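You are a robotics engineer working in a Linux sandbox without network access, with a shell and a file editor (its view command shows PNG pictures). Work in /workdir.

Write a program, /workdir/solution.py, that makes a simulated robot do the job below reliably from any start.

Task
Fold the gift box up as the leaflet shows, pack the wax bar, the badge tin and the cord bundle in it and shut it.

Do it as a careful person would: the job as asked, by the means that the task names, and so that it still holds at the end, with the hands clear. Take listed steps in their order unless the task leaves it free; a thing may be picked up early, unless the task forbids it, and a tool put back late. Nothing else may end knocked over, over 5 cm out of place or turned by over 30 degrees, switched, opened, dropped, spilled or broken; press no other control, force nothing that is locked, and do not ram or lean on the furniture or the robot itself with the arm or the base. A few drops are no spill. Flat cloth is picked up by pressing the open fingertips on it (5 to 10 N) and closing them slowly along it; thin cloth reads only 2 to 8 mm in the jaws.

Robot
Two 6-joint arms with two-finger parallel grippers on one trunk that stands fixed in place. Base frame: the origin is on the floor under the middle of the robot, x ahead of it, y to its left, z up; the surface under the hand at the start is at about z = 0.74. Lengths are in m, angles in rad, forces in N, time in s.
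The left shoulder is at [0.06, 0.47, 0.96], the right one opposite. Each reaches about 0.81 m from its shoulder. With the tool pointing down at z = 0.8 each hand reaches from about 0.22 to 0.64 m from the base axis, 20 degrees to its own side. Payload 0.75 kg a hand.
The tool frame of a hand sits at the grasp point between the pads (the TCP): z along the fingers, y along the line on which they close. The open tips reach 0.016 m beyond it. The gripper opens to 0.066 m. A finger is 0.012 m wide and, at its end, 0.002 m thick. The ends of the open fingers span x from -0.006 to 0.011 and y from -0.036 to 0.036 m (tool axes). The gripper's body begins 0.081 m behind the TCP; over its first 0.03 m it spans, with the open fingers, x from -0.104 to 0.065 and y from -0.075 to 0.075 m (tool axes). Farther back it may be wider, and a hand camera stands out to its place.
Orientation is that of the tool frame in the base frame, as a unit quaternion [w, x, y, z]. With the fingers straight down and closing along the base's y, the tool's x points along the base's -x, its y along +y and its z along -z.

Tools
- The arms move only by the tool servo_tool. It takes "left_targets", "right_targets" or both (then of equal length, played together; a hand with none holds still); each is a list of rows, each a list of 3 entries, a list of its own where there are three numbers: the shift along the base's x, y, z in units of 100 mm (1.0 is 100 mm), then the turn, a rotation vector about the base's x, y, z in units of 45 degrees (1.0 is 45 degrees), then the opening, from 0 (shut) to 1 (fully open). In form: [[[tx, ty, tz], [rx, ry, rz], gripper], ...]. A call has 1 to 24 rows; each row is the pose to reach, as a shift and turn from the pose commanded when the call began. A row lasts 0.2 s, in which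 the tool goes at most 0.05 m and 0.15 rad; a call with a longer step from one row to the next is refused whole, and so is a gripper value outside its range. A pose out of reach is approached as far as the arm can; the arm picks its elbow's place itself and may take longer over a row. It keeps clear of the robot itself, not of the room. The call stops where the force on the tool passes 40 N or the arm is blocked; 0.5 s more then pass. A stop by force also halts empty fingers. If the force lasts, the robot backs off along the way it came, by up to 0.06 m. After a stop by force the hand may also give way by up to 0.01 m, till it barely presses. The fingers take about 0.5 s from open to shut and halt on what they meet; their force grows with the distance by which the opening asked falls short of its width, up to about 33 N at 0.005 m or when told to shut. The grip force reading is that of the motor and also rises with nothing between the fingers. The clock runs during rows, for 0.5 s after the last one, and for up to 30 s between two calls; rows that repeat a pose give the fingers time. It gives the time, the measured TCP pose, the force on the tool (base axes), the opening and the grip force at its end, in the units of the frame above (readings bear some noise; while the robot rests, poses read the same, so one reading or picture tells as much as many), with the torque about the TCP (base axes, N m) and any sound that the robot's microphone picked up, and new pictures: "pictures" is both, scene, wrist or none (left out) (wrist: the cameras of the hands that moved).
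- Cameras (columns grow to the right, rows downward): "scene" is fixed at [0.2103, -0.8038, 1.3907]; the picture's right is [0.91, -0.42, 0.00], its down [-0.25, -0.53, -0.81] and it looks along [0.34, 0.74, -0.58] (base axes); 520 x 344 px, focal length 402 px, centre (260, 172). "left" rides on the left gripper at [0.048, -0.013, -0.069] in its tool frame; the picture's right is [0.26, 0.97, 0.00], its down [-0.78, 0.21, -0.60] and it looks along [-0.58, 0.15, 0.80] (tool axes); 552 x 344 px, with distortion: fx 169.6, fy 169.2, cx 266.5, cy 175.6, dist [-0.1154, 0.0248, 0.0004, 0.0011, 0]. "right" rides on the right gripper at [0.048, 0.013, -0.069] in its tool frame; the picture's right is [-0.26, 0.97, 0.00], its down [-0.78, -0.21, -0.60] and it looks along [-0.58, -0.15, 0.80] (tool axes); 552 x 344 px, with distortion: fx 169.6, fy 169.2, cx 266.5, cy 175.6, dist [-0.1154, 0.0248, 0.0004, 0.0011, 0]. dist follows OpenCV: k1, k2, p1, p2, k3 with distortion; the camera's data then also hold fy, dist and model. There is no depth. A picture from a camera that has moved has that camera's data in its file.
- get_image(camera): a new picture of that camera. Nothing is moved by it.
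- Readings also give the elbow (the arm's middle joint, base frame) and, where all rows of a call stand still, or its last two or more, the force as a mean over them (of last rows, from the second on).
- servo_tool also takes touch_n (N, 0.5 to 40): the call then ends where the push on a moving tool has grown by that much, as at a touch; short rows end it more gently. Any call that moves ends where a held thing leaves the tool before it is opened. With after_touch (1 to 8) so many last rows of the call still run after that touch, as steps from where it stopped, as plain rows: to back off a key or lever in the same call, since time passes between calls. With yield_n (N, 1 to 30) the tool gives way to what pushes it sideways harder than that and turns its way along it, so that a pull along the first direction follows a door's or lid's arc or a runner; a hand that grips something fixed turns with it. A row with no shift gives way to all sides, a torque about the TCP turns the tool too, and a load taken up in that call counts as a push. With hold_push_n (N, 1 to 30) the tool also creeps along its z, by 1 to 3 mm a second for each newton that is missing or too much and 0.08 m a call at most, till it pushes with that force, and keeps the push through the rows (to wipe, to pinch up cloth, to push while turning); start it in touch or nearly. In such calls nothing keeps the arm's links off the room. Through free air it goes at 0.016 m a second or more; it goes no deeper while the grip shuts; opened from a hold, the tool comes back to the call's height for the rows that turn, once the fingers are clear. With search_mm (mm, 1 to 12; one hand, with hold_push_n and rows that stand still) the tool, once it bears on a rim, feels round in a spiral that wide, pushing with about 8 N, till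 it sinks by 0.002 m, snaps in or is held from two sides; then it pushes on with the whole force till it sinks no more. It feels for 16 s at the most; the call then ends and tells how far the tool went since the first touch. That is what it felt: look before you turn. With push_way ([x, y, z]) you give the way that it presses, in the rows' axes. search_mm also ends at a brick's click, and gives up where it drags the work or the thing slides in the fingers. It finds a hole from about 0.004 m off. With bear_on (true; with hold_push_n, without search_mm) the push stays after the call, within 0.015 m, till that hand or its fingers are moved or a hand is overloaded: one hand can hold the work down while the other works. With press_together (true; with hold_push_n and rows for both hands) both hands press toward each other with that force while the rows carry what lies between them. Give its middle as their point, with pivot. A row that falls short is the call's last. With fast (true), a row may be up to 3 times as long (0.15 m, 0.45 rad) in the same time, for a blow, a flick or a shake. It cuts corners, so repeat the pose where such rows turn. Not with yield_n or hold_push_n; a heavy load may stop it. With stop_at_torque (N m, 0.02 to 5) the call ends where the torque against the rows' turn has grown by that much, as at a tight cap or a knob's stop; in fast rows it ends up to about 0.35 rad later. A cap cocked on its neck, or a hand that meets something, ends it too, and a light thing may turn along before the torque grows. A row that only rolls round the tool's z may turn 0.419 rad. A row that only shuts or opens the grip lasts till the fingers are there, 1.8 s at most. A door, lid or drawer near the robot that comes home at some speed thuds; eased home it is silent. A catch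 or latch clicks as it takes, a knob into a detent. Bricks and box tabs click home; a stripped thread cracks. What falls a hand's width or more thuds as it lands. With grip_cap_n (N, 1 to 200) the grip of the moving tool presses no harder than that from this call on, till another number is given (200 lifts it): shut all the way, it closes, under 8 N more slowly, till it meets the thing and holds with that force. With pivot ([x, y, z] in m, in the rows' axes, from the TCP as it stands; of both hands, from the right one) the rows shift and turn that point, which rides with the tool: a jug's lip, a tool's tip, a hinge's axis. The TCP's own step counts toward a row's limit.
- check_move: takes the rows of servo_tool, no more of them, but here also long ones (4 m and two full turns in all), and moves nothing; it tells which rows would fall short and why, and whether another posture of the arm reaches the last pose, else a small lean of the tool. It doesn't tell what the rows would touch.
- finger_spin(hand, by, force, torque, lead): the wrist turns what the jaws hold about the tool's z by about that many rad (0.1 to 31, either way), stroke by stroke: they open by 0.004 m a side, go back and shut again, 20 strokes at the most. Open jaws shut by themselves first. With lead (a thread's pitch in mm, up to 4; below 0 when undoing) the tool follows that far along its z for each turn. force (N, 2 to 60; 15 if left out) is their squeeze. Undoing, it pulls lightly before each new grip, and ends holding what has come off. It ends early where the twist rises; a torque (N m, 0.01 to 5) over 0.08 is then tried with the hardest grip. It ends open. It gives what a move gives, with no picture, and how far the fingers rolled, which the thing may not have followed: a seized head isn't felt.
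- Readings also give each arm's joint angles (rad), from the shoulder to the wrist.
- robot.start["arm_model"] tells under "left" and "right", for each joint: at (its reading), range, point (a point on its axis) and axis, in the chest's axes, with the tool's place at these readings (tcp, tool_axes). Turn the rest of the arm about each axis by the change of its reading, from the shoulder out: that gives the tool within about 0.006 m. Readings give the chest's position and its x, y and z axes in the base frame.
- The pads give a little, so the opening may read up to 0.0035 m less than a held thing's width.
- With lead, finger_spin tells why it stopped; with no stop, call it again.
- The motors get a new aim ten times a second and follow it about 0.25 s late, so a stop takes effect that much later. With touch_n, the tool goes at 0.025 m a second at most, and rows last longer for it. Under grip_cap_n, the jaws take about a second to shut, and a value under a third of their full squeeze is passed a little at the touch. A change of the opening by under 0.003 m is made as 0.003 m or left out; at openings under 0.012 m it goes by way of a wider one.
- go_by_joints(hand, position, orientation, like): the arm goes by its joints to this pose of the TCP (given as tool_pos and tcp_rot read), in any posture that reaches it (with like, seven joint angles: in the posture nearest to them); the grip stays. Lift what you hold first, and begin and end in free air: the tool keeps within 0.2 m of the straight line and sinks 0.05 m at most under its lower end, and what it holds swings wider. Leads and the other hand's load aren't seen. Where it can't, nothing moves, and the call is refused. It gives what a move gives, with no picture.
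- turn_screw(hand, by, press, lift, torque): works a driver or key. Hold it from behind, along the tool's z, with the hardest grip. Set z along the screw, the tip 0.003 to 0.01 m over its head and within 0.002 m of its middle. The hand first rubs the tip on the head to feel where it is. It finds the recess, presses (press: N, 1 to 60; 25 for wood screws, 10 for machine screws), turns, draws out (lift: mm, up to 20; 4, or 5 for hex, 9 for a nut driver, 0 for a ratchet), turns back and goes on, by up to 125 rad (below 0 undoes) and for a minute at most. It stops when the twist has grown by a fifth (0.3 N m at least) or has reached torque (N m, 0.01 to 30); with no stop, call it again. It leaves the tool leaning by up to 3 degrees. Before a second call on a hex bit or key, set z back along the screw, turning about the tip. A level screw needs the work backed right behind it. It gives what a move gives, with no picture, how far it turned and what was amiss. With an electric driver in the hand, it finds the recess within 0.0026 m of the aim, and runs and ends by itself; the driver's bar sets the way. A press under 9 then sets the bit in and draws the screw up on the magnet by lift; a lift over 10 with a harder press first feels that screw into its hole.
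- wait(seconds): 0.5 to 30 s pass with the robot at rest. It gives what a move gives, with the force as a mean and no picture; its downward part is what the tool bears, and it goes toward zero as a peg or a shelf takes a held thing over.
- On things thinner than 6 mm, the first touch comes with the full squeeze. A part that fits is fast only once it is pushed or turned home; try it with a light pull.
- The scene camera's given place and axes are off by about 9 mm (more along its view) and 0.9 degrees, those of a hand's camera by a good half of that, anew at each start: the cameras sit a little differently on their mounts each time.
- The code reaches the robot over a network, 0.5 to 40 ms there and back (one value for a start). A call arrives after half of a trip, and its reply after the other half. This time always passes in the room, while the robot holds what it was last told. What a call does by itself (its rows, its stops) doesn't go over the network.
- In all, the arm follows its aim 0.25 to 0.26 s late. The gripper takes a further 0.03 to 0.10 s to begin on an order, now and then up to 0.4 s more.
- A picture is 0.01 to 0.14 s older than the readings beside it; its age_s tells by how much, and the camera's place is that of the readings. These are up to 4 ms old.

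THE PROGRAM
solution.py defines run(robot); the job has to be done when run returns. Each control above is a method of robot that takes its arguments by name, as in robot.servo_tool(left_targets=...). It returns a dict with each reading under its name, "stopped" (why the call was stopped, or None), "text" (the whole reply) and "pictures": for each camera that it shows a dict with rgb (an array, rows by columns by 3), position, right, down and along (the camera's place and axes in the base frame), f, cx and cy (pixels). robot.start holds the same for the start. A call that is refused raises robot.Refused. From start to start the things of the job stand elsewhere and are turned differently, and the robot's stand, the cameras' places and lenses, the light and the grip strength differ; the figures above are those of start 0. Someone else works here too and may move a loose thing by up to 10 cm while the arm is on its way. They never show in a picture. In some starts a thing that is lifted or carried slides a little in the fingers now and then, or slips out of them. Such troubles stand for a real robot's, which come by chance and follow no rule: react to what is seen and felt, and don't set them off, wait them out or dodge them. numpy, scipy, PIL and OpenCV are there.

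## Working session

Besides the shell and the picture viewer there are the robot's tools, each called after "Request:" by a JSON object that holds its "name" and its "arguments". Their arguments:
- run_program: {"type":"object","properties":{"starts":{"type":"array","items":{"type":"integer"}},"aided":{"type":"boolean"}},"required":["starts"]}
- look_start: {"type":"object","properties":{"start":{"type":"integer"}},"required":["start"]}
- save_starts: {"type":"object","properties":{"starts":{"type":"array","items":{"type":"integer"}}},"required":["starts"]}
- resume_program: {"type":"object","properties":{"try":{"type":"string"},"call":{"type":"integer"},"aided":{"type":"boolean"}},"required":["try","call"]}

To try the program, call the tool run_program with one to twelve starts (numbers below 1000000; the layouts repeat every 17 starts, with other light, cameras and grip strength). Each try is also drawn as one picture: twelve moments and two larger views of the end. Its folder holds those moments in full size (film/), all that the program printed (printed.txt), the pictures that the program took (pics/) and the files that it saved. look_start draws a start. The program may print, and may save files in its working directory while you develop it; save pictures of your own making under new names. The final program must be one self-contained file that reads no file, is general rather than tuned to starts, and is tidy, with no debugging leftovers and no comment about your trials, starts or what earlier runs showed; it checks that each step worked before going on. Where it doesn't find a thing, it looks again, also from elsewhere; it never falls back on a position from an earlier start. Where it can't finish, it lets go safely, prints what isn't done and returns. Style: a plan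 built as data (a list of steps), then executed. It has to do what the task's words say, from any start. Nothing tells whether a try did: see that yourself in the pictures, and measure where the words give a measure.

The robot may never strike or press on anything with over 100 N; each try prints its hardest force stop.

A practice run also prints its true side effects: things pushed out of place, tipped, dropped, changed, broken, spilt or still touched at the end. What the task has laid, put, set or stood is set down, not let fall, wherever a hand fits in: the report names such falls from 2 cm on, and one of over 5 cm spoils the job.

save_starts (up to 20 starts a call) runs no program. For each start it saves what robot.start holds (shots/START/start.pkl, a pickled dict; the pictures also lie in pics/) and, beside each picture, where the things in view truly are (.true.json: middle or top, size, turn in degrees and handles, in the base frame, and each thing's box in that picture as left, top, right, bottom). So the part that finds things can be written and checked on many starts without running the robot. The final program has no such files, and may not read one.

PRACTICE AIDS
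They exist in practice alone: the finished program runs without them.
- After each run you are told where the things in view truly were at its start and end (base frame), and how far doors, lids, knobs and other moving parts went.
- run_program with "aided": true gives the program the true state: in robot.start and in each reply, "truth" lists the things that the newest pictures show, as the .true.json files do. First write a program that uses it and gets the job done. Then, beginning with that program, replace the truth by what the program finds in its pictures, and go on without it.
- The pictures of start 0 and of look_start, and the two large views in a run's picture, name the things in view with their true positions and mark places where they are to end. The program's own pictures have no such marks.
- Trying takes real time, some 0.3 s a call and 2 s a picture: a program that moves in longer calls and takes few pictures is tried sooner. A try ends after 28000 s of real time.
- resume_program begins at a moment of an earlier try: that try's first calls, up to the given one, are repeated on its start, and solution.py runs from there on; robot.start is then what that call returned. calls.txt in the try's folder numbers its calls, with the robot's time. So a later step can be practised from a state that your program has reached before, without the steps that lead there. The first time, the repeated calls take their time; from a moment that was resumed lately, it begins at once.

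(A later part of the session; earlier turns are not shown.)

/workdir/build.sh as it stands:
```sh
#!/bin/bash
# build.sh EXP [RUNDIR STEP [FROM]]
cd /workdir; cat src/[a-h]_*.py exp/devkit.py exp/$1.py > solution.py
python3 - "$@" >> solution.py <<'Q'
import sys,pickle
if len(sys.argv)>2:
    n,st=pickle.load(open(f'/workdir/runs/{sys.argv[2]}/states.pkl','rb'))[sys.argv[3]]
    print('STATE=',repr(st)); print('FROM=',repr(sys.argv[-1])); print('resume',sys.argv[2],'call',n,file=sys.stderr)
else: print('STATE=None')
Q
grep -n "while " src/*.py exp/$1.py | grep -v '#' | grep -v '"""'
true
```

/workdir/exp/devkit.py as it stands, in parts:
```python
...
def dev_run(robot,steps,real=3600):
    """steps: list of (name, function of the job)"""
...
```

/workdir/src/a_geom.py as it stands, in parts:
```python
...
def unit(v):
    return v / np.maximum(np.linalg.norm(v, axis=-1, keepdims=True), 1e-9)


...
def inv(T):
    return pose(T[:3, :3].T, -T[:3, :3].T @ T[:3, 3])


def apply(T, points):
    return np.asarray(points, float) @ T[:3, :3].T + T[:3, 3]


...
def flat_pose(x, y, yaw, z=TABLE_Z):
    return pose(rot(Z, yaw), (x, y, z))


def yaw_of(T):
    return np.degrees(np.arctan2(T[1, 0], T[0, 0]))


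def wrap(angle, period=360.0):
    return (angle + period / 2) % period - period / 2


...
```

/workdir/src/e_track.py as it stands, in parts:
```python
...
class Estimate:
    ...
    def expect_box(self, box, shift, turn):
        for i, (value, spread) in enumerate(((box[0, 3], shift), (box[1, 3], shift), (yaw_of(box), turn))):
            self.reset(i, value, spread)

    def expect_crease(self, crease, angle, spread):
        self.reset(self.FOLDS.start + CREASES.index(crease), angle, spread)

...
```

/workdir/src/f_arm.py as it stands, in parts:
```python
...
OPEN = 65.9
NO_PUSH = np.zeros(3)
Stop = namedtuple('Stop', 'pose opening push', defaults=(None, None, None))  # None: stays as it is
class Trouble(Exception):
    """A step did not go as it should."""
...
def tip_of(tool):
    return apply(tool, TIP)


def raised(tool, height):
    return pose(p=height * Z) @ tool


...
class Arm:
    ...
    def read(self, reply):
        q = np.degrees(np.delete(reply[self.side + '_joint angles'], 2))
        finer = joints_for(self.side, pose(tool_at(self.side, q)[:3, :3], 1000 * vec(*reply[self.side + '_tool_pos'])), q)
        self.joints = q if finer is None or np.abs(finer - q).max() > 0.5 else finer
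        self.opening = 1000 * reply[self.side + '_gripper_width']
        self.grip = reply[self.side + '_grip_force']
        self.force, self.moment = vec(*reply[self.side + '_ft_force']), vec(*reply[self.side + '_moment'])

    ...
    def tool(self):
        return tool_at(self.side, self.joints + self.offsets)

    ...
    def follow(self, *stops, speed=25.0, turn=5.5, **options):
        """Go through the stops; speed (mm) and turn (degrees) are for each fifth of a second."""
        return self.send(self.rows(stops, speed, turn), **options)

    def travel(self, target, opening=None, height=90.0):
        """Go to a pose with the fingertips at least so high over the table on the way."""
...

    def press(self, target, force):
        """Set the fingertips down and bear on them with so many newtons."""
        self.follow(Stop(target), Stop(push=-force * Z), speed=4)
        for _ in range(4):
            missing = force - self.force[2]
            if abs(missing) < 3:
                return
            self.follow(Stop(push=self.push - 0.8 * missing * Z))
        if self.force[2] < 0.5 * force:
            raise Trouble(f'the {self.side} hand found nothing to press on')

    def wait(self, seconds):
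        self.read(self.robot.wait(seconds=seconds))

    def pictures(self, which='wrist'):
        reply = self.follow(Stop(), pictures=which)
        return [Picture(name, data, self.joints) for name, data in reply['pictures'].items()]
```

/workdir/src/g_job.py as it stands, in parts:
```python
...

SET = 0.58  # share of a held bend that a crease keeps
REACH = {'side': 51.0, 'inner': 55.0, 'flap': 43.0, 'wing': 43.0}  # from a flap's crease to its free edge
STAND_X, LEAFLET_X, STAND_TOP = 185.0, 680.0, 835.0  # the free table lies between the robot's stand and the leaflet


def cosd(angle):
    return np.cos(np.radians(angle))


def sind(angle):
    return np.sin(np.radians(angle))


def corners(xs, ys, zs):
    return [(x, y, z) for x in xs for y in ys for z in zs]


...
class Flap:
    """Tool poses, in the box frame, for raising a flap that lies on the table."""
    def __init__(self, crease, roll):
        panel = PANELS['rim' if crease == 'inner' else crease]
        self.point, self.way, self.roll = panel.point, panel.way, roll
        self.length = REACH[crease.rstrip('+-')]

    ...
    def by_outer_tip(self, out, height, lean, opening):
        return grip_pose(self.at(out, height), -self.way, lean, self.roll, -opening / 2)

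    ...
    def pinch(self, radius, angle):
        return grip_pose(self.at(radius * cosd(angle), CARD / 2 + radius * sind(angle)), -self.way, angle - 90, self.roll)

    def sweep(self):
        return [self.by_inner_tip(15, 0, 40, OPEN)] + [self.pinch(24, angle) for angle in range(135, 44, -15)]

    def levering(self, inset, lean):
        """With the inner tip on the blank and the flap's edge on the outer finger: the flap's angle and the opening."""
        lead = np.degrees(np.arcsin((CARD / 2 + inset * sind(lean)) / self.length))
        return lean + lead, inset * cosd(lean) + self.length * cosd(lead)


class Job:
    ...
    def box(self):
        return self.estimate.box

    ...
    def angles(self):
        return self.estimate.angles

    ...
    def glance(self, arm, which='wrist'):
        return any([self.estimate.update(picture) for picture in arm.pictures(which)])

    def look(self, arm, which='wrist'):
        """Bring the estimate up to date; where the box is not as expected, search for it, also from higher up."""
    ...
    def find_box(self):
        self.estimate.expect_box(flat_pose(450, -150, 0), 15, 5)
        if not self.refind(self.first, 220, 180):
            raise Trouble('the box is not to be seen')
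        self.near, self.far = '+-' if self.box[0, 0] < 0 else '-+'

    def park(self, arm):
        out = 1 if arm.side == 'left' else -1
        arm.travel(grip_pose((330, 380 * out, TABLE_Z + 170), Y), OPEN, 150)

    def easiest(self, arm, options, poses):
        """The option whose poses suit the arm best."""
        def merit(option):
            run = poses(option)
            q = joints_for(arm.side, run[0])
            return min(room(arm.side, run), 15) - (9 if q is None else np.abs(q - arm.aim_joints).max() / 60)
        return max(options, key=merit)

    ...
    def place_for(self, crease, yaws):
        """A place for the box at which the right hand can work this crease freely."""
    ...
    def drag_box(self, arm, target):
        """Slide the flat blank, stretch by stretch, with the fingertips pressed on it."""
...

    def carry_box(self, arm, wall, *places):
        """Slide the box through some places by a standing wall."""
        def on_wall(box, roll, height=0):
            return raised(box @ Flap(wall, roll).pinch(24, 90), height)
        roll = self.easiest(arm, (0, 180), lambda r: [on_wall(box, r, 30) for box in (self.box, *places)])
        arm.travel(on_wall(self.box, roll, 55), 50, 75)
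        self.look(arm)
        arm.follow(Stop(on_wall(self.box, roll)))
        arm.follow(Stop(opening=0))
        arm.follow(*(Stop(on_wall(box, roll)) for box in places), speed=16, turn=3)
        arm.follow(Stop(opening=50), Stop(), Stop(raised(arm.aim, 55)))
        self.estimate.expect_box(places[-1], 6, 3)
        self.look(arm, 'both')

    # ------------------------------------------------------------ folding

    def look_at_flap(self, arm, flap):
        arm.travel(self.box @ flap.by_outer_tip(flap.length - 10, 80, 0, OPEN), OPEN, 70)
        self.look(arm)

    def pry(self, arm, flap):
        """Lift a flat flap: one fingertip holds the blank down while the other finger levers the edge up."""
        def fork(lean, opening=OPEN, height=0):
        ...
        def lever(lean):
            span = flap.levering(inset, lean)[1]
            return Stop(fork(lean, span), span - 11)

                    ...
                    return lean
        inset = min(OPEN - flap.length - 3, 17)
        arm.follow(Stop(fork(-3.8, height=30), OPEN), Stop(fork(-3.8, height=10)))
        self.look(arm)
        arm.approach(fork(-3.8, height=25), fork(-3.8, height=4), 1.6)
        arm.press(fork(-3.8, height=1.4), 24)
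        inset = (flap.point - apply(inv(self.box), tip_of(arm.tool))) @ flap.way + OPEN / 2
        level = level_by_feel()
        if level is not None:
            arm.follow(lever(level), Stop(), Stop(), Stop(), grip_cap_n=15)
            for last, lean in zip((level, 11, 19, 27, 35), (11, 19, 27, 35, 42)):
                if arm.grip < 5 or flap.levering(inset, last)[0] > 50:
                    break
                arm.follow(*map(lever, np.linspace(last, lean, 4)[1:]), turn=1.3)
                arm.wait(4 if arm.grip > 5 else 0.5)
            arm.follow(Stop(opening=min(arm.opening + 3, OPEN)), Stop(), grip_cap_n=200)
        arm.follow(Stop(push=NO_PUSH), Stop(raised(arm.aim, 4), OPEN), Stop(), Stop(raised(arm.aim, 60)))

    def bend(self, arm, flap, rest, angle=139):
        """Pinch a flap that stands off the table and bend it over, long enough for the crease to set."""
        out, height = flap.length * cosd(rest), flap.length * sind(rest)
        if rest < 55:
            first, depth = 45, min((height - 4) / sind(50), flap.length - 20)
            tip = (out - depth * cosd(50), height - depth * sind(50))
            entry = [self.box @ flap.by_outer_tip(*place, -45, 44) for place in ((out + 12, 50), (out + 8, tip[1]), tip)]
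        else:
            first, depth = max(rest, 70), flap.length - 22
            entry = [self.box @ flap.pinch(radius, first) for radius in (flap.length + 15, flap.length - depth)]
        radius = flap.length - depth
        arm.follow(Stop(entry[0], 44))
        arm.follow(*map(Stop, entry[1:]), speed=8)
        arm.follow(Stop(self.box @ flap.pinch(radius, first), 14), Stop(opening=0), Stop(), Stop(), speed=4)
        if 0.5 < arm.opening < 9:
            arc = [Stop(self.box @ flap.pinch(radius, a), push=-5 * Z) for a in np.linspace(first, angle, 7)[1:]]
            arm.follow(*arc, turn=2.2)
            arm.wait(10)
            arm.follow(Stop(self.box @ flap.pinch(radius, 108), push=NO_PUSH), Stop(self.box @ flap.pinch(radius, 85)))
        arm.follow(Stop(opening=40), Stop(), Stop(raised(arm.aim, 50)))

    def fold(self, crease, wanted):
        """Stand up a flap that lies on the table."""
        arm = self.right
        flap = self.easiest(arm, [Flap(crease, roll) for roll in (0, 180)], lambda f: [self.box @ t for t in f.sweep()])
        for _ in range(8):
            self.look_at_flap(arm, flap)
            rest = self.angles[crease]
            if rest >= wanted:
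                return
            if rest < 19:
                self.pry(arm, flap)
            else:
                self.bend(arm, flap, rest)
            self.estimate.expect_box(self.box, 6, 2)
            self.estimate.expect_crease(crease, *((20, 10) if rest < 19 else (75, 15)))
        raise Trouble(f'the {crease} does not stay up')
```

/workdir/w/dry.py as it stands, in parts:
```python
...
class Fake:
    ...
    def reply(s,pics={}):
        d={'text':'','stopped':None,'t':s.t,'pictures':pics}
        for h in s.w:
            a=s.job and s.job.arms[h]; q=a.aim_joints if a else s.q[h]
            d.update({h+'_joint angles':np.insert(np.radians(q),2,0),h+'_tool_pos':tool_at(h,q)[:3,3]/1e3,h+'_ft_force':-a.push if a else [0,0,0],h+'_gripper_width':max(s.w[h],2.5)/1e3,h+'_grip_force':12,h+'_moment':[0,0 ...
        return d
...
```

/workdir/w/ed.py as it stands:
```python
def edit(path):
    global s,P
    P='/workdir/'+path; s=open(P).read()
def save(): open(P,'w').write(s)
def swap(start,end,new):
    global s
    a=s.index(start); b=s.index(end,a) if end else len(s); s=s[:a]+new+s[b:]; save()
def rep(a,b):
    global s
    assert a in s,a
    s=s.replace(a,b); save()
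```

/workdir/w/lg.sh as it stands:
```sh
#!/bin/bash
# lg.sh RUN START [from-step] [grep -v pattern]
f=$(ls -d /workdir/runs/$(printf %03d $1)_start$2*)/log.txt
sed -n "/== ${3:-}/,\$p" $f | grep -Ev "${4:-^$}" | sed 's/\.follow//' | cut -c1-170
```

```bash
cd /workdir && w/lg.sh 27 7 side2 'look_at_flap|approach|wait' | head -64; echo; w/lg.sh 27 2 side2 'look_at_flap|approach|wait' | tail -22
```

```text
== side2 at call 71
#73 look r 99/3/28 moved[ 1.4 -1.1  0.1] err[-7.1 -5.6 -0.5] s+=86(82)
#74 148s pry r [-97 1 10] L4 e[0.9 1.4 -0.3] F[3 2 1] w65.8/0 | 335,-309,166 
#75 look r 87/4/14 moved[1.1 0.2 0. ] err[-6.  -5.4 -0.4] s+=86(82)
#77 152s pry.press r [-99 0 1] L4 e[-1.6 0.1 -0.9] F[1 0 20] w65.5/0 | 335,-309,166 
#78 153s pry.press r [-99 0 1] L4 e[-1.7 0.0 -0.9] F[-0 -2 20] w65.5/0 | 335,-309,166 
#79 154s pry.press r [-99 0 1] L4 e[-1.8 0.1 -1.0] F[0 0 25] w65.3/0 | 335,-309,166 
#80 155s level_by_feel r [-99 0 1] L3 e[-0.1 0.3 0.1] F[5 1 25] w65.3/0 | 335,-309,166 
#81 155s level_by_feel r [-99 0 1] L3 e[0.1 0.2 -0.5] F[-2 -4 20] w65.5/0 | 335,-309,166 
#82 156s level_by_feel r [-99 0 1] L2 e[0.3 0.2 -0.3] F[-6 -4 15] w65.3/0 | 335,-309,166 
#83 157s pry r [-97 1 1] L2 e[-0.6 0.6 -0.4] F[-8 -5 14] w62.4/15 | 335,-309,165 
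#84 160s pry r [-95 2 8] L10 e[1.1 1.8 -1.2] F[-7 -5 14] w59.3/14 | 332,-309,165 s-=17
#86 166s pry r [-92 3 7] L10 e[3.8 3.5 -1.8] F[-5 -3 14] w52.8/0 | 326,-309,165 
#87 168s pry r [-96 -0 70] L11 e[-0.0 -0.5 0.5] F[0 0 -4] w66.0/0 | 323,-308,166 
#89 look r 92/2/7 moved[-9.4  1.5 -0.2] err[-3.4 -4.9 -0.6] s+=86(81) s-=4(3)
#90 171s pry r [-97 -1 12] L4 e[0.5 -0.8 0.9] F[-0 1 2] w66.0/0 | 323,-308,166 
#91 look r 91/2/1 moved[-0.   0.2  0.1] err[-3.4 -4.7 -0.6] s+=86(81)
#93 175s pry.press r [-98 0 1] L4 e[-0.5 0.2 -1.1] F[-0 -0 23] w65.5/0 | 323,-308,166 
#94 176s level_by_feel r [-98 0 1] L3 e[-0.2 0.3 -0.2] F[-0 -1 23] w65.3/0 | 323,-308,166 
#95 177s level_by_feel r [-98 0 1] L3 e[0.2 0.3 -0.6] F[-1 -1 16] w65.8/0 | 323,-308,166 
#96 177s level_by_feel r [-98 0 1] L3 e[0.2 0.3 -0.7] F[-3 -3 11] w66.0/0 | 323,-308,166 
#97 178s level_by_feel r [-98 0 1] L2 e[0.4 0.3 -0.9] F[-4 -3 12] w65.8/0 | 323,-308,166 
#98 179s pry r [-96 2 1] L2 e[0.5 1.7 -0.5] F[-4 -1 11] w53.3/5 | 318,-308,166 s-=5
#99 180s pry r [-96 2 1] L2 e[0.2 1.7 -0.5] F[-6 -2 11] w55.9/0 | 317,-308,166 
#100 182s pry r [-97 -0 61] L2 e[-0.9 -0.2 -0.9] F[-0 -0 -3] w66.0/0 | 317,-308,166 
#103 look r 92/2/5 moved[-6.  -0.2 -0.1] err[-3.4 -4.9 -0.7] s+=86(81) s-=5(5)
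#104 186s pry r [-99 -0 11] L4 e[-1.2 -0.2 0.6] F[-1 0 3] w66.0/0 | 317,-308,166 
#105 look r 90/3/1 moved[-0.   0.4  0. ] err[-3.4 -4.5 -0.7] s+=86(81)
#107 190s pry.press r [-98 1 1] L4 e[-0.5 0.8 -1.0] F[1 -0 18] w66.0/0 | 317,-308,166 
#108 191s pry.press r [-98 1 1] L4 e[-0.8 0.8 -1.2] F[-2 -2 22] w65.5/0 | 317,-308,166 
#109 192s level_by_feel r [-98 1 1] L3 e[-0.1 0.9 -0.2] F[-2 -1 25] w65.5/0 | 317,-308,166 
#110 192s level_by_feel r [-98 1 1] L3 e[0.2 0.9 -0.5] F[-3 -3 16] w66.0/0 | 317,-308,166 
#111 193s level_by_feel r [-98 1 1] L2 e[0.4 1.0 -0.8] F[-5 -3 11] w66.0/0 | 317,-308,166 
#112 194s level_by_feel r [-98 1 1] L2 e[0.6 1.2 -0.9] F[-7 -5 11] w65.5/0 | 317,-308,166 
#113 195s pry r [-95 2 1] L2 e[1.0 2.0 -0.6] F[-4 -1 7] w53.8/7 | 312,-308,166 s-=6
#114 198s pry r [-92 4 7] L10 e[3.8 4.4 -2.3] F[-7 -4 10] w52.6/4 | 308,-308,165 s-=18
#116 200s pry r [-92 4 7] L10 e[4.2 4.4 -2.2] F[-6 -4 10] w54.5/0 | 307,-308,165 s-=4
#117 202s pry r [-96 -2 70] L11 e[-0.2 -1.5 0.6] F[0 0 -4] w66.0/0 | 305,-307,165 
#119 look r 88/3/9 moved[-11.8   0.1  -0.2] err[-3.2 -5.4  0.1] s+=86(81) s-=4(4)
#120 205s pry r [-98 -0 11] L4 e[-0.4 -0.1 0.7] F[-1 -1 2] w66.0/0 | 305,-307,165 
#121 look r 90/4/1 moved[0.  0.5 0. ] err[-3.2 -5.   0.1] s+=86(81)
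#123 209s pry.press r [-99 1 1] L4 e[-1.1 1.1 -1.1] F[-2 -2 19] w65.8/0 | 305,-307,165 
#124 210s pry.press r [-99 1 1] L4 e[-1.1 1.1 -1.2] F[-1 -2 20] w65.8/0 | 305,-307,165 
#125 211s pry.press r [-99 1 1] L4 e[-1.0 1.2 -1.2] F[1 0 24] w66.0/0 | 305,-307,165 
#126 212s level_by_feel r [-99 1 1] L3 e[-0.5 1.2 -0.3] F[-0 -1 28] w65.3/0 | 305,-307,165 
#127 212s level_by_feel r [-98 1 1] L3 e[-0.0 1.1 -0.6] F[-3 -2 17] w66.0/0 | 305,-307,165 
#128 213s level_by_feel r [-98 1 1] L2 e[0.1 1.3 -0.9] F[-6 -3 13] w66.0/0 | 305,-307,165 
#129 214s level_by_feel r [-98 1 1] L2 e[0.5 1.5 -1.2] F[-8 -5 12] w65.5/0 | 305,-307,165 
#130 215s pry r [-96 2 1] L2 e[0.4 2.4 -0.8] F[-6 -3 13] w54.2/11 | 301,-308,165 s-=5
#131 218s pry r [-92 5 7] L10 e[4.1 4.9 -2.4] F[-6 -4 10] w51.6/3 | 295,-308,165 s-=17
#133 220s pry r [-92 5 7] L10 e[3.7 5.0 -2.0] F[-5 -3 13] w53.8/0 | 295,-308,165 s-=4
#134 222s pry r [-97 -1 69] L11 e[-1.0 -0.9 -0.1] F[0 -0 -4] w66.0/0 | 291,-307,166 
#136 look r 84/3/8 moved[-12.8   0.2   0. ] err[-2.  -4.8 -0.8] s+=86(81) s-=4(4)
#137 226s pry r [-98 0 12] L4 e[-0.7 0.5 1.0] F[0 -1 2] w66.0/0 | 291,-307,166 
#138 look r 90/3/1 moved[-0.3  0.2 -0. ] err[-2.3 -4.6 -0.8] s+=86(81) s-=3(4)
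#140 230s pry.press r [-97 1 1] L4 e[0.2 0.9 -0.9] F[-1 -1 22] w65.5/0 | 291,-307,166 
#141 230s level_by_feel r [-97 1 1] L3 e[-0.2 1.0 -0.1] F[-0 -1 23] w65.5/0 | 291,-307,166 
#142 231s level_by_feel r [-97 1 1] L3 e[0.6 1.0 -0.7] F[-4 -2 13] w66.0/0 | 291,-307,166 
#143 232s level_by_feel r [-96 1 0] L2 e[0.7 0.9 -1.1] F[-5 -4 8] w66.0/0 | 291,-307,166 
#144 232s level_by_feel r [-96 1 0] L2 e[0.8 0.9 -1.4] F[-6 -4 8] w66.0/0 | 291,-307,166 
#145 233s level_by_feel r [-96 1 1] L2 e[0.7 1.2 -1.2] F[-6 -5 7] w65.5/0 | 291,-307,166 
#146 235s pry r [-95 2 1] L2 e[1.3 2.2 -1.0] F[-4 -2 8] w53.8/3 | 286,-307,166 be+=3 s-=5
#147 236s pry r [-94 2 1] L2 e[1.5 2.4 -1.0] F[-4 -3 8] w56.4/0 | 285,-307,166 
#148 238s pry r [-95 0 62] L2 e[0.7 0.1 0.2] F[0 -0 -4] w66.0/0 | 285,-307,166 

#144 258s pry r [-90 -0 16] L26 e[1.6 -0.2 -2.1] F[-3 0 12] w51.8/3 | 320,-307,165 s-=34
#146 260s pry r [-90 0 16] L27 e[1.8 0.0 -1.5] F[-5 -1 10] w53.8/0 | 319,-306,165 s-=14
#147 262s pry r [-92 -1 77] L27 e[0.1 -0.9 -1.1] F[-0 -1 -4] w65.9/0 | 314,-306,166 
#149 look r 88/4/6 moved[-10.    1.3   0. ] err[ 1.3 -4.4 -1. ] s+=86(81) s-=13(14)
#150 267s pry r [-97 -0 13] L4 e[0.3 -0.3 2.4] F[2 1 2] w65.9/0 | 314,-306,166 
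#151 look r 80/2/1 moved[0.3 0.8 0.1] err[ 1.6 -3.6 -0.9] s+=86(81)
#154 272s pry.press r [-99 0 3] L4 e[-1.3 0.0 0.5] F[2 1 26] w65.0/0 | 314,-306,166 
#155 273s level_by_feel r [-99 -0 3] L3 e[-0.1 -0.0 1.5] F[5 3 28] w65.0/0 | 314,-306,166 
#156 274s level_by_feel r [-99 -0 2] L3 e[-0.0 -0.1 1.2] F[2 1 25] w65.0/0 | 314,-306,166 
#157 274s level_by_feel r [-99 -0 2] L2 e[0.2 -0.0 0.8] F[-2 1 20] w65.2/0 | 314,-306,166 
#158 276s pry r [-96 -0 2] L3 e[0.4 -0.1 0.7] F[-1 1 20] w58.2/13 | 315,-307,166 
#159 278s pry r [-95 -0 9] L11 e[0.8 -0.3 -0.2] F[-3 -3 16] w53.3/7 | 314,-306,166 s-=30
#161 285s pry r [-93 -0 13] L19 e[1.2 -0.4 -1.0] F[-4 -3 15] w52.5/4 | 314,-306,166 s-=39
#163 287s pry r [-93 -0 13] L19 e[1.8 -0.3 -0.7] F[-2 -1 16] w54.5/0 | 313,-306,166 s-=16
#164 289s pry r [-92 0 69] L19 e[3.0 0.2 -4.7] F[0 1 -3] w65.9/0 | 309,-306,166 
#166 look r 87/12/1 moved[-5.3  0.5  0.3] err[ 1.3 -3.1 -0.6] s+=86(81) s-=23(16)
#167 294s bend r [-121 0 67] L44 e[-1.5 0.5 1.2] F[7 2 2] w44.5/0 | 309,-306,166 
#168 297s bend r [-97 2 18] L45 e[-2.8 1.6 -1.3] F[-8 -2 -2] w44.5/0 | 309,-306,166 
#169 298s bend r [-95 -0 22] L46 e[3.4 -0.4 -0.9] F[2 2 2] w3.6/32 | 294,-303,167 s-=33
#171 308s bend HALT r [-61 -1 34] L36 e[0.0 0.0 0.0] F[1 0 -4] w2.0/33 | 319,-305,165 tilt1 z2 s-=126 stopped in row 19 (right hand): the force on the tool passed its lim
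FAILED Trouble('the right arm halted: stopped in row 19 (right hand): the force on the tool passed its limit at 41 N (the readings are from after the stop);  [('<lambda>'
END call 171 real 249s s+=81 inner=-0 fe+=-1 front=0 be+=-1 back=-0 rim=-0 s-=126 fe-=0 be-=0 w+=1 lid=0 w-=0 flap=0
```

```bash
cd /workdir && python3 - <<'Q'
exec(open('w/ed.py').read())
edit('src/f_arm.py')
swap("    def press(self, target, force):","    def wait(",'''    def bear(self, force):
        """Bring the downward push of the resting fingertips to so many newtons."""
        for _ in range(4):
            missing = force - self.force[2]
            if abs(missing) < 3:
                return
            self.follow(Stop(push=self.push - 0.8 * np.clip(missing, -10, 10) * Z))
        if self.force[2] < 0.5 * force:
            raise Trouble(f'the {self.side} hand found nothing to press on')

    def press(self, target, force):
        self.follow(Stop(target), Stop(push=-force * Z), speed=4)
        self.bear(force)

''')
edit('src/g_job.py')
swap("        if level is not None:","    def bend(self",'''        reached = 0
        if level is not None:
            arm.bear(25)
            arm.follow(lever(level), Stop(), Stop(), Stop(), grip_cap_n=15)
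            for last, lean in zip((level, 11, 19, 27, 35), (11, 19, 27, 35, 42)):
                if arm.grip < 5 or reached > 50:
                    break
                arm.follow(*map(lever, np.linspace(last, lean, 4)[1:]), turn=1.3)
                arm.bear(25)
                if arm.grip >= 5:
                    reached = flap.levering(inset, lean)[0]
                    arm.wait(4)
            arm.follow(Stop(opening=min(arm.opening + 3, OPEN), push=0.5 * arm.push), Stop(), grip_cap_n=200)
        arm.follow(Stop(push=NO_PUSH), Stop(raised(arm.aim, 4), OPEN), Stop(), Stop(raised(arm.aim, 60)))
        return reached

''')
swap("    def bend(self",None,'''    def bend(self, arm, flap, rest, angle=139):
        """Pinch a flap that stands off the table and bend it over, long enough for the crease to set."""
        out, height = flap.length * cosd(rest), flap.length * sind(rest)
        if rest < 55:
            first, depth = 45, min((height - 4) / sind(50), flap.length - 20)
            tip = (out - depth * cosd(50), height - depth * sind(50))
            entry = [self.box @ flap.by_outer_tip(*place, -45, 44) for place in ((out + 12, 50), (out + 8, tip[1]), tip)]
        else:
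            first, depth = max(rest, 70), flap.length - 22
            entry = [self.box @ flap.pinch(radius, first) for radius in (flap.length + 15, flap.length - depth)]
        radius = flap.length - depth
        arm.follow(Stop(entry[0], 44))
        arm.follow(*map(Stop, entry[1:]), speed=8)
        arm.follow(Stop(self.box @ flap.pinch(radius, first), 14), Stop(opening=0), Stop(), Stop(), speed=4)
        held = 0.5 < arm.opening < 9
        if held:
            self.estimate.expect_box(self.box, 7, 2)
            self.estimate.expect_crease(flap.crease, first - 5, 5)
            if self.glance(arm):
                out = (apply(inv(self.box), tip_of(arm.tool)) - flap.point) @ flap.way
                radius = np.clip(out / cosd(first), 18, flap.length - 8) if first < 60 else radius
            arm.follow(*(Stop(self.box @ flap.pinch(radius, a), push=-5 * Z) for a in np.linspace(first, angle, 8)), turn=2.2)
            arm.wait(10)
            arm.follow(Stop(self.box @ flap.pinch(radius, 108), push=NO_PUSH), Stop(self.box @ flap.pinch(radius, 85)))
        arm.follow(Stop(opening=40), Stop(), Stop(raised(arm.aim, 50)))
        return angle if held else 0

    def fold(self, crease, wanted, *yaws):
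        """Stand up a flap that lies on the table."""
        arm, ready = self.right, False
        place = self.place_for(crease, yaws or [yaw_of(self.box)])
        for _ in range(8):
            self.bring_box(place)
            flap = self.easiest(arm, [Flap(crease, roll) for roll in (0, 180)], lambda f: [self.box @ t for t in f.sweep()])
            self.look_at_flap(arm, flap)
            rest = self.angles[crease]
            if rest >= wanted:
                return
            bent = self.bend(arm, flap, rest) if rest > (17 if ready else 26) else self.pry(arm, flap)
            ready = bent > 45
            self.estimate.expect_box(self.box, 6, 2)
            self.estimate.expect_crease(crease, max(set_of(bent), rest), 7)
        raise Trouble(f'the {crease} does not stay up')
''')
rep("SET = 0.58  # share of a held bend that a crease keeps\n","")
rep("def corners(xs",'''def set_of(bend):
    """The angle that a crease keeps after it has been held bent."""
    return max(0.62 * (bend - 8), 0)


def corners(xs''')
rep("self.point, self.way, self.roll = panel.point, panel.way, roll","self.crease, self.point, self.way, self.roll = crease, panel.point, panel.way, roll")
swap("    def carry_box(self","    # ------------------------------------------------------------ folding",'''    def carry_box(self, arm, walls, places):
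        """Slide the box through some places by one of its standing walls."""
        def on_wall(box, flap, height=0):
            return raised(box @ flap.pinch(24, 90), height)
        flap = self.easiest(arm, [Flap(wall, roll) for wall in walls for roll in (0, 180)],
                            lambda f: [on_wall(box, f, 30) for box in (self.box, *places)])
        arm.travel(on_wall(self.box, flap, 55), 50, 75)
        self.look(arm)
        arm.follow(Stop(on_wall(self.box, flap)))
        arm.follow(Stop(opening=0), grip_cap_n=200)
        if 0.5 < arm.opening < 9:
            arm.follow(*(Stop(on_wall(box, flap)) for box in places), speed=16, turn=3)
            self.estimate.expect_box(places[-1], 6, 3)
        arm.follow(Stop(opening=50), Stop(), Stop(raised(arm.aim, 55)))
        self.look(arm, 'both')

    def bring_box(self, place, within=30):
        """Move the box to a place, unless it is about there."""
        walls = [wall for wall in ('side+', 'side-') if self.angles[wall] > 60]
        for _ in range(4):
            turn = wrap(yaw_of(place) - yaw_of(self.box))
            if np.linalg.norm((place - self.box)[:2, 3]) < within and (abs(turn) < within / 4 or not walls):
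                return
            if walls:
                self.carry_box(self.right, walls, [TURNING_PLACE, place] if abs(turn) > 90 else [place])
            else:
                self.drag_box(self.right, place)
        raise Trouble('the box does not move')

''')
rep("def cosd(angle):","TURNING_PLACE = flat_pose(510, -450, 90)\n\n\ndef cosd(angle):")
rep("stand and the leaflet\n\n\nTURNING","stand and the leaflet\nTURNING")
Q
cat > exp/f2.py <<'Q'
STEPS=[('find',lambda j:j.find_box()),('park',lambda j:j.park(j.left)),
 ('side1',lambda j:j.fold('side'+j.near,70)),
 ('side2',lambda j:j.fold('side'+j.far,70,150,165))]
def run(robot): dev_run(robot,STEPS,1500)
Q
cat > w/dryhooks.py <<'Q'
Job.glance=lambda self,arm,which='wrist': bool(arm.pictures(which))
Q
sed -i "s/h+'_moment':\[0,0,0\]}/h+'_moment':(a.tool[:3,0]*0 if not a else np.cross(a.tool[:3,2]*0+(a.estimate.box[:3,3]-a.tool[:3,3])\/np.linalg.norm(a.estimate.box[:3,3]-a.tool[:3,3]),Z))}/" w/dry.py
./build.sh f2 && timeout 280 python3 w/dry.py 7 0 | grep -v '^#' | tail -20; w/lg.sh 27 0 align 'look_at_flap|approach|wait' | head -16
```

```text
== align at call 98
place [ 471.3 -418.2] 150.0
#99 181s carry_box.travel r [-77 -1 81] L0 e[-0.4 -0.6 0.0] F[-5 3 -0] w49.7/0 | 496,-509,26 
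#100 look r 95/1/1 moved[ 0.1 -0.2 -0. ] err[3.3 1.3 0.1] 
#101 183s carry_box r [-77 0 24] L0 e[-0.6 0.3 -1.2] F[1 -1 3] w49.7/0 | 496,-509,26 
#102 184s carry_box r [-76 1 24] L0 e[0.4 0.6 -1.4] F[2 -2 4] w1.8/33 | 496,-509,26 s-=89
#104 193s carry_box r [57 29 27] L0 e[-0.0 -0.2 0.6] F[-7 2 1] w1.8/33 | 468,-422,150 tilt1 z2 
#105 196s carry_box r [56 29 79] L0 e[-0.5 -0.2 -1.8] F[-1 0 -3] w50.0/0 | 467,-422,150 s-=82
#106 look s 110/2/0 moved[-0.9 -1.2 -0.2] err[ 3.4  2.5 -0.2] 
#106 look r 95/1/4 moved[ 0.6  0.7 -0.2] err[ 3.9  3.2 -0.3] 
== side2 at call 106
#108 look r 126/4/1 moved[-0.1 -0.1  0.1] err[ 3.8  3.  -0.3] 
#109 201s pry r [98 0 11] L4 e[0.8 0.4 0.2] F[-1 -1 2] w65.9/0 | 467,-422,150 
#110 look r 97/2/0 moved[0.  0.1 0. ] err[ 3.9  3.2 -0.3] 
#112 205s pry.press r [99 1 3] L4 e[1.3 1.5 0.5] F[-1 -0 28] w65.5/0 | 467,-422,150 
#113 206s pry.press r [99 1 3] L4 e[1.2 1.4 0.4] F[-2 -0 27] w65.9/0 | 467,-422,150 Traceback (most recent call last):
  File "/workdir/w/dry.py", line 44, in <module>
    worst.clear(); run(Fake(int(i))); print('close:',worst)
                   ~~~^^^^^^^^^^^^^^
  File "<string>", line 1156, in run
  File "<string>", line 1140, in dev_run
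  File "<string>", line 835, in __init__
  File "<string>", line 650, in synchronise
  File "<string>", line 1066, in g
  File "/workdir/w/dry.py", line 20, in go_by_joints
    s.cmd[hand]=pose(Rotation.from_quat([*orientation[1:],orientation[0]]).as_matrix(),1e3*vec(*position)); s.t+=1.3; return s.reply()
                                                                                                                             ~~~~~~~^^
  File "/workdir/w/dry.py", line 17, in reply
    d.update({h+'_joint angles':np.insert(np.radians(q),2,0),h+'_tool_pos':tool_at(h,q)[:3,3]/1e3,h+'_ft_force':-a.push if a else [0,0,0],h+'_gripper_width':max(s.w[h],2.5)/1e3,h+'_grip_force':12,h+'_moment':(a.tool[:3,0]*0 if not a else np.cross(a.tool[:3,2]*0+(a.estimate.box[:3,3]-a.tool[:3,3])/np.linalg.norm(a.estimate.box[:3,3]-a.tool[:3,3]),Z))})
                                                                                                                                                                                                                 ^^^^^^
AttributeError: 'NoneType' object has no attribute 'tool'
```

```bash
cd /workdir && python3 - <<'Q'
import re
s=open('w/dry.py').read()
a=s.index("h+'_moment':"); b=s.index("\n",a)
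s=s[:a]+"h+'_moment':[0,0,0] if not a else np.cross(unit(a.estimate.box[:3,3]-a.tool[:3,3]),Z)})"+s[b:]
open('w/dry.py','w').write(s)
Q
timeout 280 python3 w/dry.py 7 0 | grep -v '^#' | tail -20; cat w/t11.py | head -30; ls shots/0 shots/0/pics; cat shots/0/pics/*scene.true.json | head -c 1500
```

```text
== find at call 2
== park at call 2
== side1 at call 3
== side2 at call 44
END call 85 real 5s 
close: {}
== find at call 2
== park at call 2
== side1 at call 3
== side2 at call 58
END call 100 real 5s 
close: {}
exec(open('/workdir/w/dev.py').read())
import json
def truth(i):
    T={}
    for f in glob.glob(f'/workdir/shots/{i}/pics/*.true.json'):
        for t in json.load(open(f))['things']: T[t['name']]=t
    return T
if __name__=='__main__':
  for i in range(17):
    T=truth(i); b=T['gift box']; o=f"{i:2d} box {1e3*vec(*b['centre'][:2]).round(3)} {b['yaw']:.0f} |"
    for n in ('wax bar','badge tin','cord bundle'):
        if n not in T: o+=' --'; continue
        c=1e3*vec(*T[n]['centre']); d=[np.linalg.norm((c-shoulder_of(h))[:2]) for h in('left','right')]; k=int(np.argmin(d))
        r=c-shoulder_of(('left','right')[k]); rel=wrap(T[n]['yaw']-np.degrees(np.arctan2(r[1],r[0])),180)
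        o+=f" {n[:3]} {c[0]:.0f},{c[1]:.0f} {'LR'[k]}{d[k]:.0f} rel{rel:.0f} |"
    print(o)
  print({k:v for k,v in T['wax bar'].items()},T['cord bundle'],T['badge tin'])
shots/0:
pics
start.pkl

shots/0/pics:
000_left.json
000_left.png
000_left.true.json
000_right.json
000_right.png
000_right.true.json
000_scene.json
000_scene.png
000_scene.true.json
{"time_s": 0.0, "things": [{"name": "gift box", "centre": [0.423, -0.214, 0.741], "size": [0.153, 0.163, 0.003], "yaw": 26.0, "tilt": 0, "foot_top_z": [0.74, 0.743], "box": [182, 213, 283, 286]}, {"name": "wax bar", "centre": [0.605, 0.078, 0.749], "size": [0.085, 0.04, 0.019], "yaw": -110.0, "tilt": 0, "foot_top_z": [0.74, 0.759], "box": [244, 147, 260, 169]}, {"name": "gift box inside", "top": [0.422, -0.213, 0.743], "size": [0.126, 0.126], "yaw": 26.0}, {"name": "badge tin", "centre": [0.432, 0.215, 0.749], "size": [0.051, 0.05, 0.019], "yaw": -55.0, "tilt": 0, "foot_top_z": [0.74, 0.759], "box": [172, 142, 189, 156]}, {"name": "cord bundle", "centre": [0.718, 0.209, 0.749], "size": [0.08, 0.045, 0.018], "yaw": 79.0, "tilt": 0, "foot_top_z": [0.74, 0.758], "box": [257, 123, 276, 137]}, {"name": "gift box back wall", "centre": [0.376, -0.118, 0.741], "moves": "turns", "axis": [0.9, 0.43, 0.0], "pivot": [0.387, -0.141, 0.741], "now": -0.0, "shut_open": [90.0, 0.0], "box": [166, 204, 229, 249]}, {"name": "gift box right back ear", "centre": [0.468, -0.074, 0.741], "handles": [[0.455, -0.056, 0.741]], "moves": "turns", "axis": [0.9, 0.43, 0.0], "pivot": [0.481, -0.099, 0.741], "now": 0.0, "shut_open": [90.0, 0.0], "box": [214, 196, 242, 213]}, {"name": "gift box left back ear", "centre": [0.284, -0.162, 0.741], "handles": [[0.284, -0.138, 0.741]], "moves": "turns", "axis": [0.9, 0.43, 0.0], "pivot": [0.296, -0.188, 0.741],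 "now": 0.0, "shut_open": [90.0, 0.0], "box": [152, 238
```

Request:
{"name": "run_program", "arguments": {"starts": [0,2,7], "aided": true}}

```text
start 0: the program ran to its end; ended at 399 s after 241 calls; force stops 0; side effects: none; picture: runs/028_start0/film.png
truly, at the start (base frame, m): gift box middle [0.423, -0.214, 0.741], turned 26.0 degrees; wax bar middle [0.605, 0.078, 0.749], turned -110.0 degrees; gift box inside top [0.422, -0.213, 0.743], turned 26.0 degrees; badge tin middle [0.432, 0.215, 0.749], turned -55.0 degrees; cord bundle middle [0.718, 0.209, 0.749], turned 79.0 degrees; gift box back wall middle [0.376, -0.118, 0.741], turned to -0.0 degrees (shut 90.0, open 0.0); gift box right back ear middle [0.468, -0.074, 0.741], turned to 0.0 degrees (shut 90.0, open 0.0); gift box left back ear middle [0.284, -0.162, 0.741], turned to 0.0 degrees (shut 90.0, open 0.0); gift box lid middle [0.332, -0.026, 0.741], turned to 0.0 degrees (shut 90.0, open 0.0); gift box right side middle [0.515, -0.17, 0.741], turned to -0.0 degrees (shut 90.0, open 0.0); gift box left side middle [0.33, -0.258, 0.741], turned to -0.0 degrees (shut 90.0, open 0.0); gift box right lid wing middle [0.414, 0.017, 0.741], turned to 0.0 degrees (shut 90.0, open 0.0); gift box left lid wing middle [0.248, -0.062, 0.741], turned to 0.0 degrees (shut 90.0, open 0.0); gift box front wall middle [0.469, -0.311, 0.741], turned to -0.0 degrees (shut 90.0, open 0.0); gift box right front ear middle [0.561, -0.267, 0.741], turned to -0.0 degrees (shut 90.0, open 0.0); gift box left front ear middle [0.377, -0.355, 0.741], turned to -0.0 degrees (shut 90.0, open 0.0)
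truly, at the end (base frame, m): gift box middle [0.491, -0.431, 0.742], turned 148.0 degrees; wax bar middle [0.605, 0.078, 0.749], turned -110.0 degrees; gift box inside top [0.49, -0.432, 0.743], turned 148.0 degrees; badge tin middle [0.432, 0.215, 0.749], turned -55.0 degrees; cord bundle middle [0.718, 0.209, 0.749], turned 79.0 degrees; gift box right side middle [0.406, -0.378, 0.752], turned to 24.0 degrees (shut 90.0, open 0.0); gift box right back ear middle [0.35, -0.469, 0.752], turned to 0.2 degrees (shut 90.0, open 0.0); gift box right front ear middle [0.463, -0.287, 0.752], turned to 0.4 degrees (shut 90.0, open 0.0); gift box front wall middle [0.547, -0.34, 0.742], turned to 0.1 degrees (shut 90.0, open 0.0); gift box back wall middle [0.434, -0.522, 0.741], turned to -0.0 degrees (shut 90.0, open 0.0); gift box left side middle [0.559, -0.473, 0.767], turned to 81.4 degrees (shut 90.0, open 0.0); gift box wall top middle [0.563, -0.315, 0.742], turned to -0.0 degrees (shut 90.0, open 0.0); gift box inner wall middle [0.578, -0.291, 0.742], turned to -0.0 degrees (shut 90.0, open 0.0); gift box left back ear middle [0.503, -0.564, 0.767], turned to -0.9 degrees (shut 90.0, open 0.0); gift box left front ear middle [0.616, -0.382, 0.767], turned to -0.9 degrees (shut 90.0, open 0.0); gift box right lid wing middle [0.3, -0.563, 0.742], turned to 0.1 degrees (shut 90.0, open 0.0)
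truly, parts that move: gift box back wall turns from 90 (shut) to 0 (open) degrees: -0 at the start, -0.5 to 0.4 on the way, -0 at the end; gift box right back ear turns from 90 (shut) to 0 (open) degrees: 0 at the start, 0 to 0.2 on the way, 0.2 at the end; gift box left back ear turns from 90 (shut) to 0 (open) degrees: 0 at the start, -5.6 to 0.1 on the way, -0.9 at the end; gift box lid turns from 90 (shut) to 0 (open) degrees: 0 at the start, 0 to 0.1 on the way, 0 at the end; gift box right side turns from 90 (shut) to 0 (open) degrees: -0 at the start, -0 to 49.9 on the way, 24 at the end; gift box left side turns from 90 (shut) to 0 (open) degrees: -0 at the start, -0 to 138.4 on the way, 81.4 at the end; gift box right lid wing turns from 90 (shut) to 0 (open) degrees: 0 at the start, 0 to 0.1 on the way, 0.1 at the end; gift box left lid wing turns from 90 (shut) to 0 (open) degrees: 0 at the start, 0 to 0.1 on the way, 0.1 at the end
FAILED Trouble('the side+ does not stay up') [('<lambda>', 1155), ('fold', 1049)]
END call 241 real 351s back=-0 be+=0 be-=-1 lid=0 s+=24 s-=81 w+=0 w-=0 front=0 fe+=0 fe-=-1 rim=-0 inner=-0 flap=0

start 2: the program ran to its end; ended at 275 s after 185 calls; force stops 0; side effects: none; picture: runs/028_start2/film.png
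truly, at the start (base frame, m): gift box middle [0.399, -0.073, 0.741], turned 178.0 degrees; wax bar middle [0.434, 0.276, 0.749], turned -179.0 degrees; gift box inside top [0.399, -0.075, 0.743], turned 178.0 degrees; badge tin middle [0.579, 0.126, 0.749], turned 38.0 degrees; cord bundle middle [0.547, 0.277, 0.749], turned -89.0 degrees; gift box right side middle [0.297, -0.07, 0.741], turned to -0.0 degrees (shut 90.0, open 0.0); gift box inner wall middle [0.403, 0.092, 0.741], turned to 0.0 degrees (shut 90.0, open 0.0); gift box right front ear middle [0.3, 0.037, 0.741], turned to -0.0 degrees (shut 90.0, open 0.0); gift box front wall middle [0.402, 0.034, 0.741], turned to -0.0 degrees (shut 90.0, open 0.0); gift box right back ear middle [0.294, -0.177, 0.741], turned to 0.0 degrees (shut 90.0, open 0.0); gift box back wall middle [0.396, -0.18, 0.741], turned to -0.0 degrees (shut 90.0, open 0.0); gift box wall top middle [0.403, 0.063, 0.741], turned to -0.0 degrees (shut 90.0, open 0.0); gift box left side middle [0.501, -0.076, 0.741], turned to -0.0 degrees (shut 90.0, open 0.0); gift box left front ear middle [0.504, 0.032, 0.741], turned to -0.0 degrees (shut 90.0, open 0.0); gift box left back ear middle [0.498, -0.182, 0.741], turned to 0.0 degrees (shut 90.0, open 0.0); gift box right lid wing middle [0.301, -0.283, 0.741], turned to 0.0 degrees (shut 90.0, open 0.0)
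truly, at the end (base frame, m): gift box middle [0.458, -0.284, 0.742], turned 174.0 degrees; wax bar middle [0.434, 0.276, 0.749], turned -179.0 degrees; gift box inside top [0.458, -0.286, 0.743], turned 174.0 degrees; badge tin middle [0.579, 0.126, 0.749], turned 38.0 degrees; cord bundle middle [0.547, 0.277, 0.749], turned -89.0 degrees; gift box right side middle [0.359, -0.274, 0.753], turned to 25.8 degrees (shut 90.0, open 0.0); gift box right front ear middle [0.37, -0.167, 0.753], turned to -0.0 degrees (shut 90.0, open 0.0); gift box right back ear middle [0.349, -0.381, 0.753], turned to 0.0 degrees (shut 90.0, open 0.0); gift box front wall middle [0.469, -0.177, 0.742], turned to 0.0 degrees (shut 90.0, open 0.0); gift box back wall middle [0.448, -0.391, 0.741], turned to -0.0 degrees (shut 90.0, open 0.0); gift box wall top middle [0.471, -0.149, 0.742], turned to -0.0 degrees (shut 90.0, open 0.0); gift box inner wall middle [0.474, -0.12, 0.742], turned to -0.0 degrees (shut 90.0, open 0.0); gift box left side middle [0.56, -0.294, 0.742], turned to 0.0 degrees (shut 90.0, open 0.0); gift box right lid wing middle [0.346, -0.487, 0.742], turned to 0.1 degrees (shut 90.0, open 0.0); gift box left front ear middle [0.57, -0.187, 0.742], turned to 0.0 degrees (shut 90.0, open 0.0); gift box left back ear middle [0.549, -0.4, 0.742], turned to 0.1 degrees (shut 90.0, open 0.0)
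truly, parts that move: gift box right side turns from 90 (shut) to 0 (open) degrees: -0 at the start, -0 to 51.7 on the way, 25.8 at the end; gift box inner wall turns from 90 (shut) to 0 (open) degrees: 0 at the start, 0 to 0 on the way, -0 at the end; gift box right front ear turns from 90 (shut) to 0 (open) degrees: -0 at the start, -0 to -0 on the way, -0 at the end; gift box front wall turns from 90 (shut) to 0 (open) degrees: -0 at the start, -0 to 0.1 on the way, 0 at the end; gift box right back ear turns from 90 (shut) to 0 (open) degrees: 0 at the start, 0 to 0 on the way, 0 at the end; gift box back wall turns from 90 (shut) to 0 (open) degrees: -0 at the start, -0 to 0.1 on the way, -0 at the end; gift box wall top turns from 90 (shut) to 0 (open) degrees: -0 at the start, -0 to -0 on the way, -0 at the end; gift box left side turns from 90 (shut) to 0 (open) degrees: -0 at the start, -0 to -0 on the way, 0 at the end
FAILED Trouble('the side+ does not stay up') [('<lambda>', 1154), ('fold', 1049)]
END call 185 real 240s s+=26 inner=-0 fe+=-0 front=0 be+=0 back=-0 rim=-0 s-=0 fe-=0 be-=0 w+=0 lid=0 w-=0 flap=0

start 7: the program ran to its end; ended at 298 s after 187 calls; force stops 0; side effects: none; picture: runs/028_start7/film.png
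truly, at the start (base frame, m): gift box middle [0.39, -0.269, 0.741], turned 163.0 degrees; wax bar middle [0.559, 0.059, 0.749], turned -61.0 degrees; gift box inside top [0.39, -0.27, 0.743], turned 163.0 degrees; badge tin middle [0.614, -0.123, 0.749], turned 26.0 degrees; cord bundle middle [0.511, -0.057, 0.749], turned -6.0 degrees; gift box right side middle [0.292, -0.24, 0.741], turned to -0.0 degrees (shut 90.0, open 0.0); gift box back wall middle [0.36, -0.371, 0.741], turned to -0.0 degrees (shut 90.0, open 0.0); gift box right back ear middle [0.262, -0.342, 0.741], turned to 0.0 degrees (shut 90.0, open 0.0); gift box front wall middle [0.421, -0.166, 0.741], turned to -0.0 degrees (shut 90.0, open 0.0); gift box right front ear middle [0.323, -0.137, 0.741], turned to -0.0 degrees (shut 90.0, open 0.0); gift box left side middle [0.488, -0.298, 0.741], turned to -0.0 degrees (shut 90.0, open 0.0); gift box wall top middle [0.429, -0.138, 0.741], turned to -0.0 degrees (shut 90.0, open 0.0); gift box left back ear middle [0.457, -0.4, 0.741], turned to 0.0 degrees (shut 90.0, open 0.0); gift box inner wall middle [0.437, -0.111, 0.741], turned to 0.0 degrees (shut 90.0, open 0.0); gift box left front ear middle [0.518, -0.195, 0.741], turned to -0.0 degrees (shut 90.0, open 0.0); gift box lid middle [0.331, -0.469, 0.741], turned to 0.0 degrees (shut 90.0, open 0.0)
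truly, at the end (base frame, m): gift box middle [0.467, -0.315, 0.742], turned 152.0 degrees; wax bar middle [0.559, 0.059, 0.749], turned -61.0 degrees; gift box inside top [0.466, -0.316, 0.743], turned 152.0 degrees; badge tin middle [0.614, -0.123, 0.749], turned 26.0 degrees; cord bundle middle [0.511, -0.057, 0.749], turned -6.0 degrees; gift box right side middle [0.379, -0.268, 0.752], turned to 25.2 degrees (shut 90.0, open 0.0); gift box right front ear middle [0.429, -0.173, 0.752], turned to -0.0 degrees (shut 90.0, open 0.0); gift box right back ear middle [0.328, -0.362, 0.752], turned to 0.0 degrees (shut 90.0, open 0.0); gift box front wall middle [0.517, -0.22, 0.742], turned to 0.1 degrees (shut 90.0, open 0.0); gift box back wall middle [0.416, -0.409, 0.741], turned to -0.0 degrees (shut 90.0, open 0.0); gift box wall top middle [0.531, -0.195, 0.742], turned to -0.0 degrees (shut 90.0, open 0.0); gift box inner wall middle [0.544, -0.17, 0.742], turned to -0.0 degrees (shut 90.0, open 0.0); gift box left side middle [0.557, -0.363, 0.742], turned to 0.1 degrees (shut 90.0, open 0.0); gift box right lid wing middle [0.285, -0.459, 0.742], turned to 0.0 degrees (shut 90.0, open 0.0); gift box left front ear middle [0.607, -0.268, 0.742], turned to 0.1 degrees (shut 90.0, open 0.0); gift box left back ear middle [0.506, -0.457, 0.742], turned to 0.0 degrees (shut 90.0, open 0.0)
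truly, parts that move: gift box right side turns from 90 (shut) to 0 (open) degrees: -0 at the start, -0 to 51.8 on the way, 25.2 at the end; gift box back wall turns from 90 (shut) to 0 (open) degrees: -0 at the start, -0 to 0.1 on the way, -0 at the end; gift box right back ear turns from 90 (shut) to 0 (open) degrees: 0 at the start, 0 to 0 on the way, 0 at the end; gift box front wall turns from 90 (shut) to 0 (open) degrees: -0 at the start, -0 to 0.1 on the way, 0.1 at the end; gift box right front ear turns from 90 (shut) to 0 (open) degrees: -0 at the start, -0 to -0 on the way, -0 at the end; gift box left side turns from 90 (shut) to 0 (open) degrees: -0 at the start, -0 to 0.1 on the way, 0.1 at the end; gift box wall top turns from 90 (shut) to 0 (open) degrees: -0 at the start, -0 to -0 on the way, -0 at the end; gift box left back ear turns from 90 (shut) to 0 (open) degrees: 0 at the start, 0 to 0 on the way, 0 at the end
FAILED Trouble('the side+ does not stay up') [('<lambda>', 1154), ('fold', 1049)]
END call 187 real 255s s+=25 back=-0 be+=0 front=0 fe+=-0 s-=0 rim=-0 be-=0 inner=-0 fe-=0 lid=-0 w+=0 w-=0 flap=0
```

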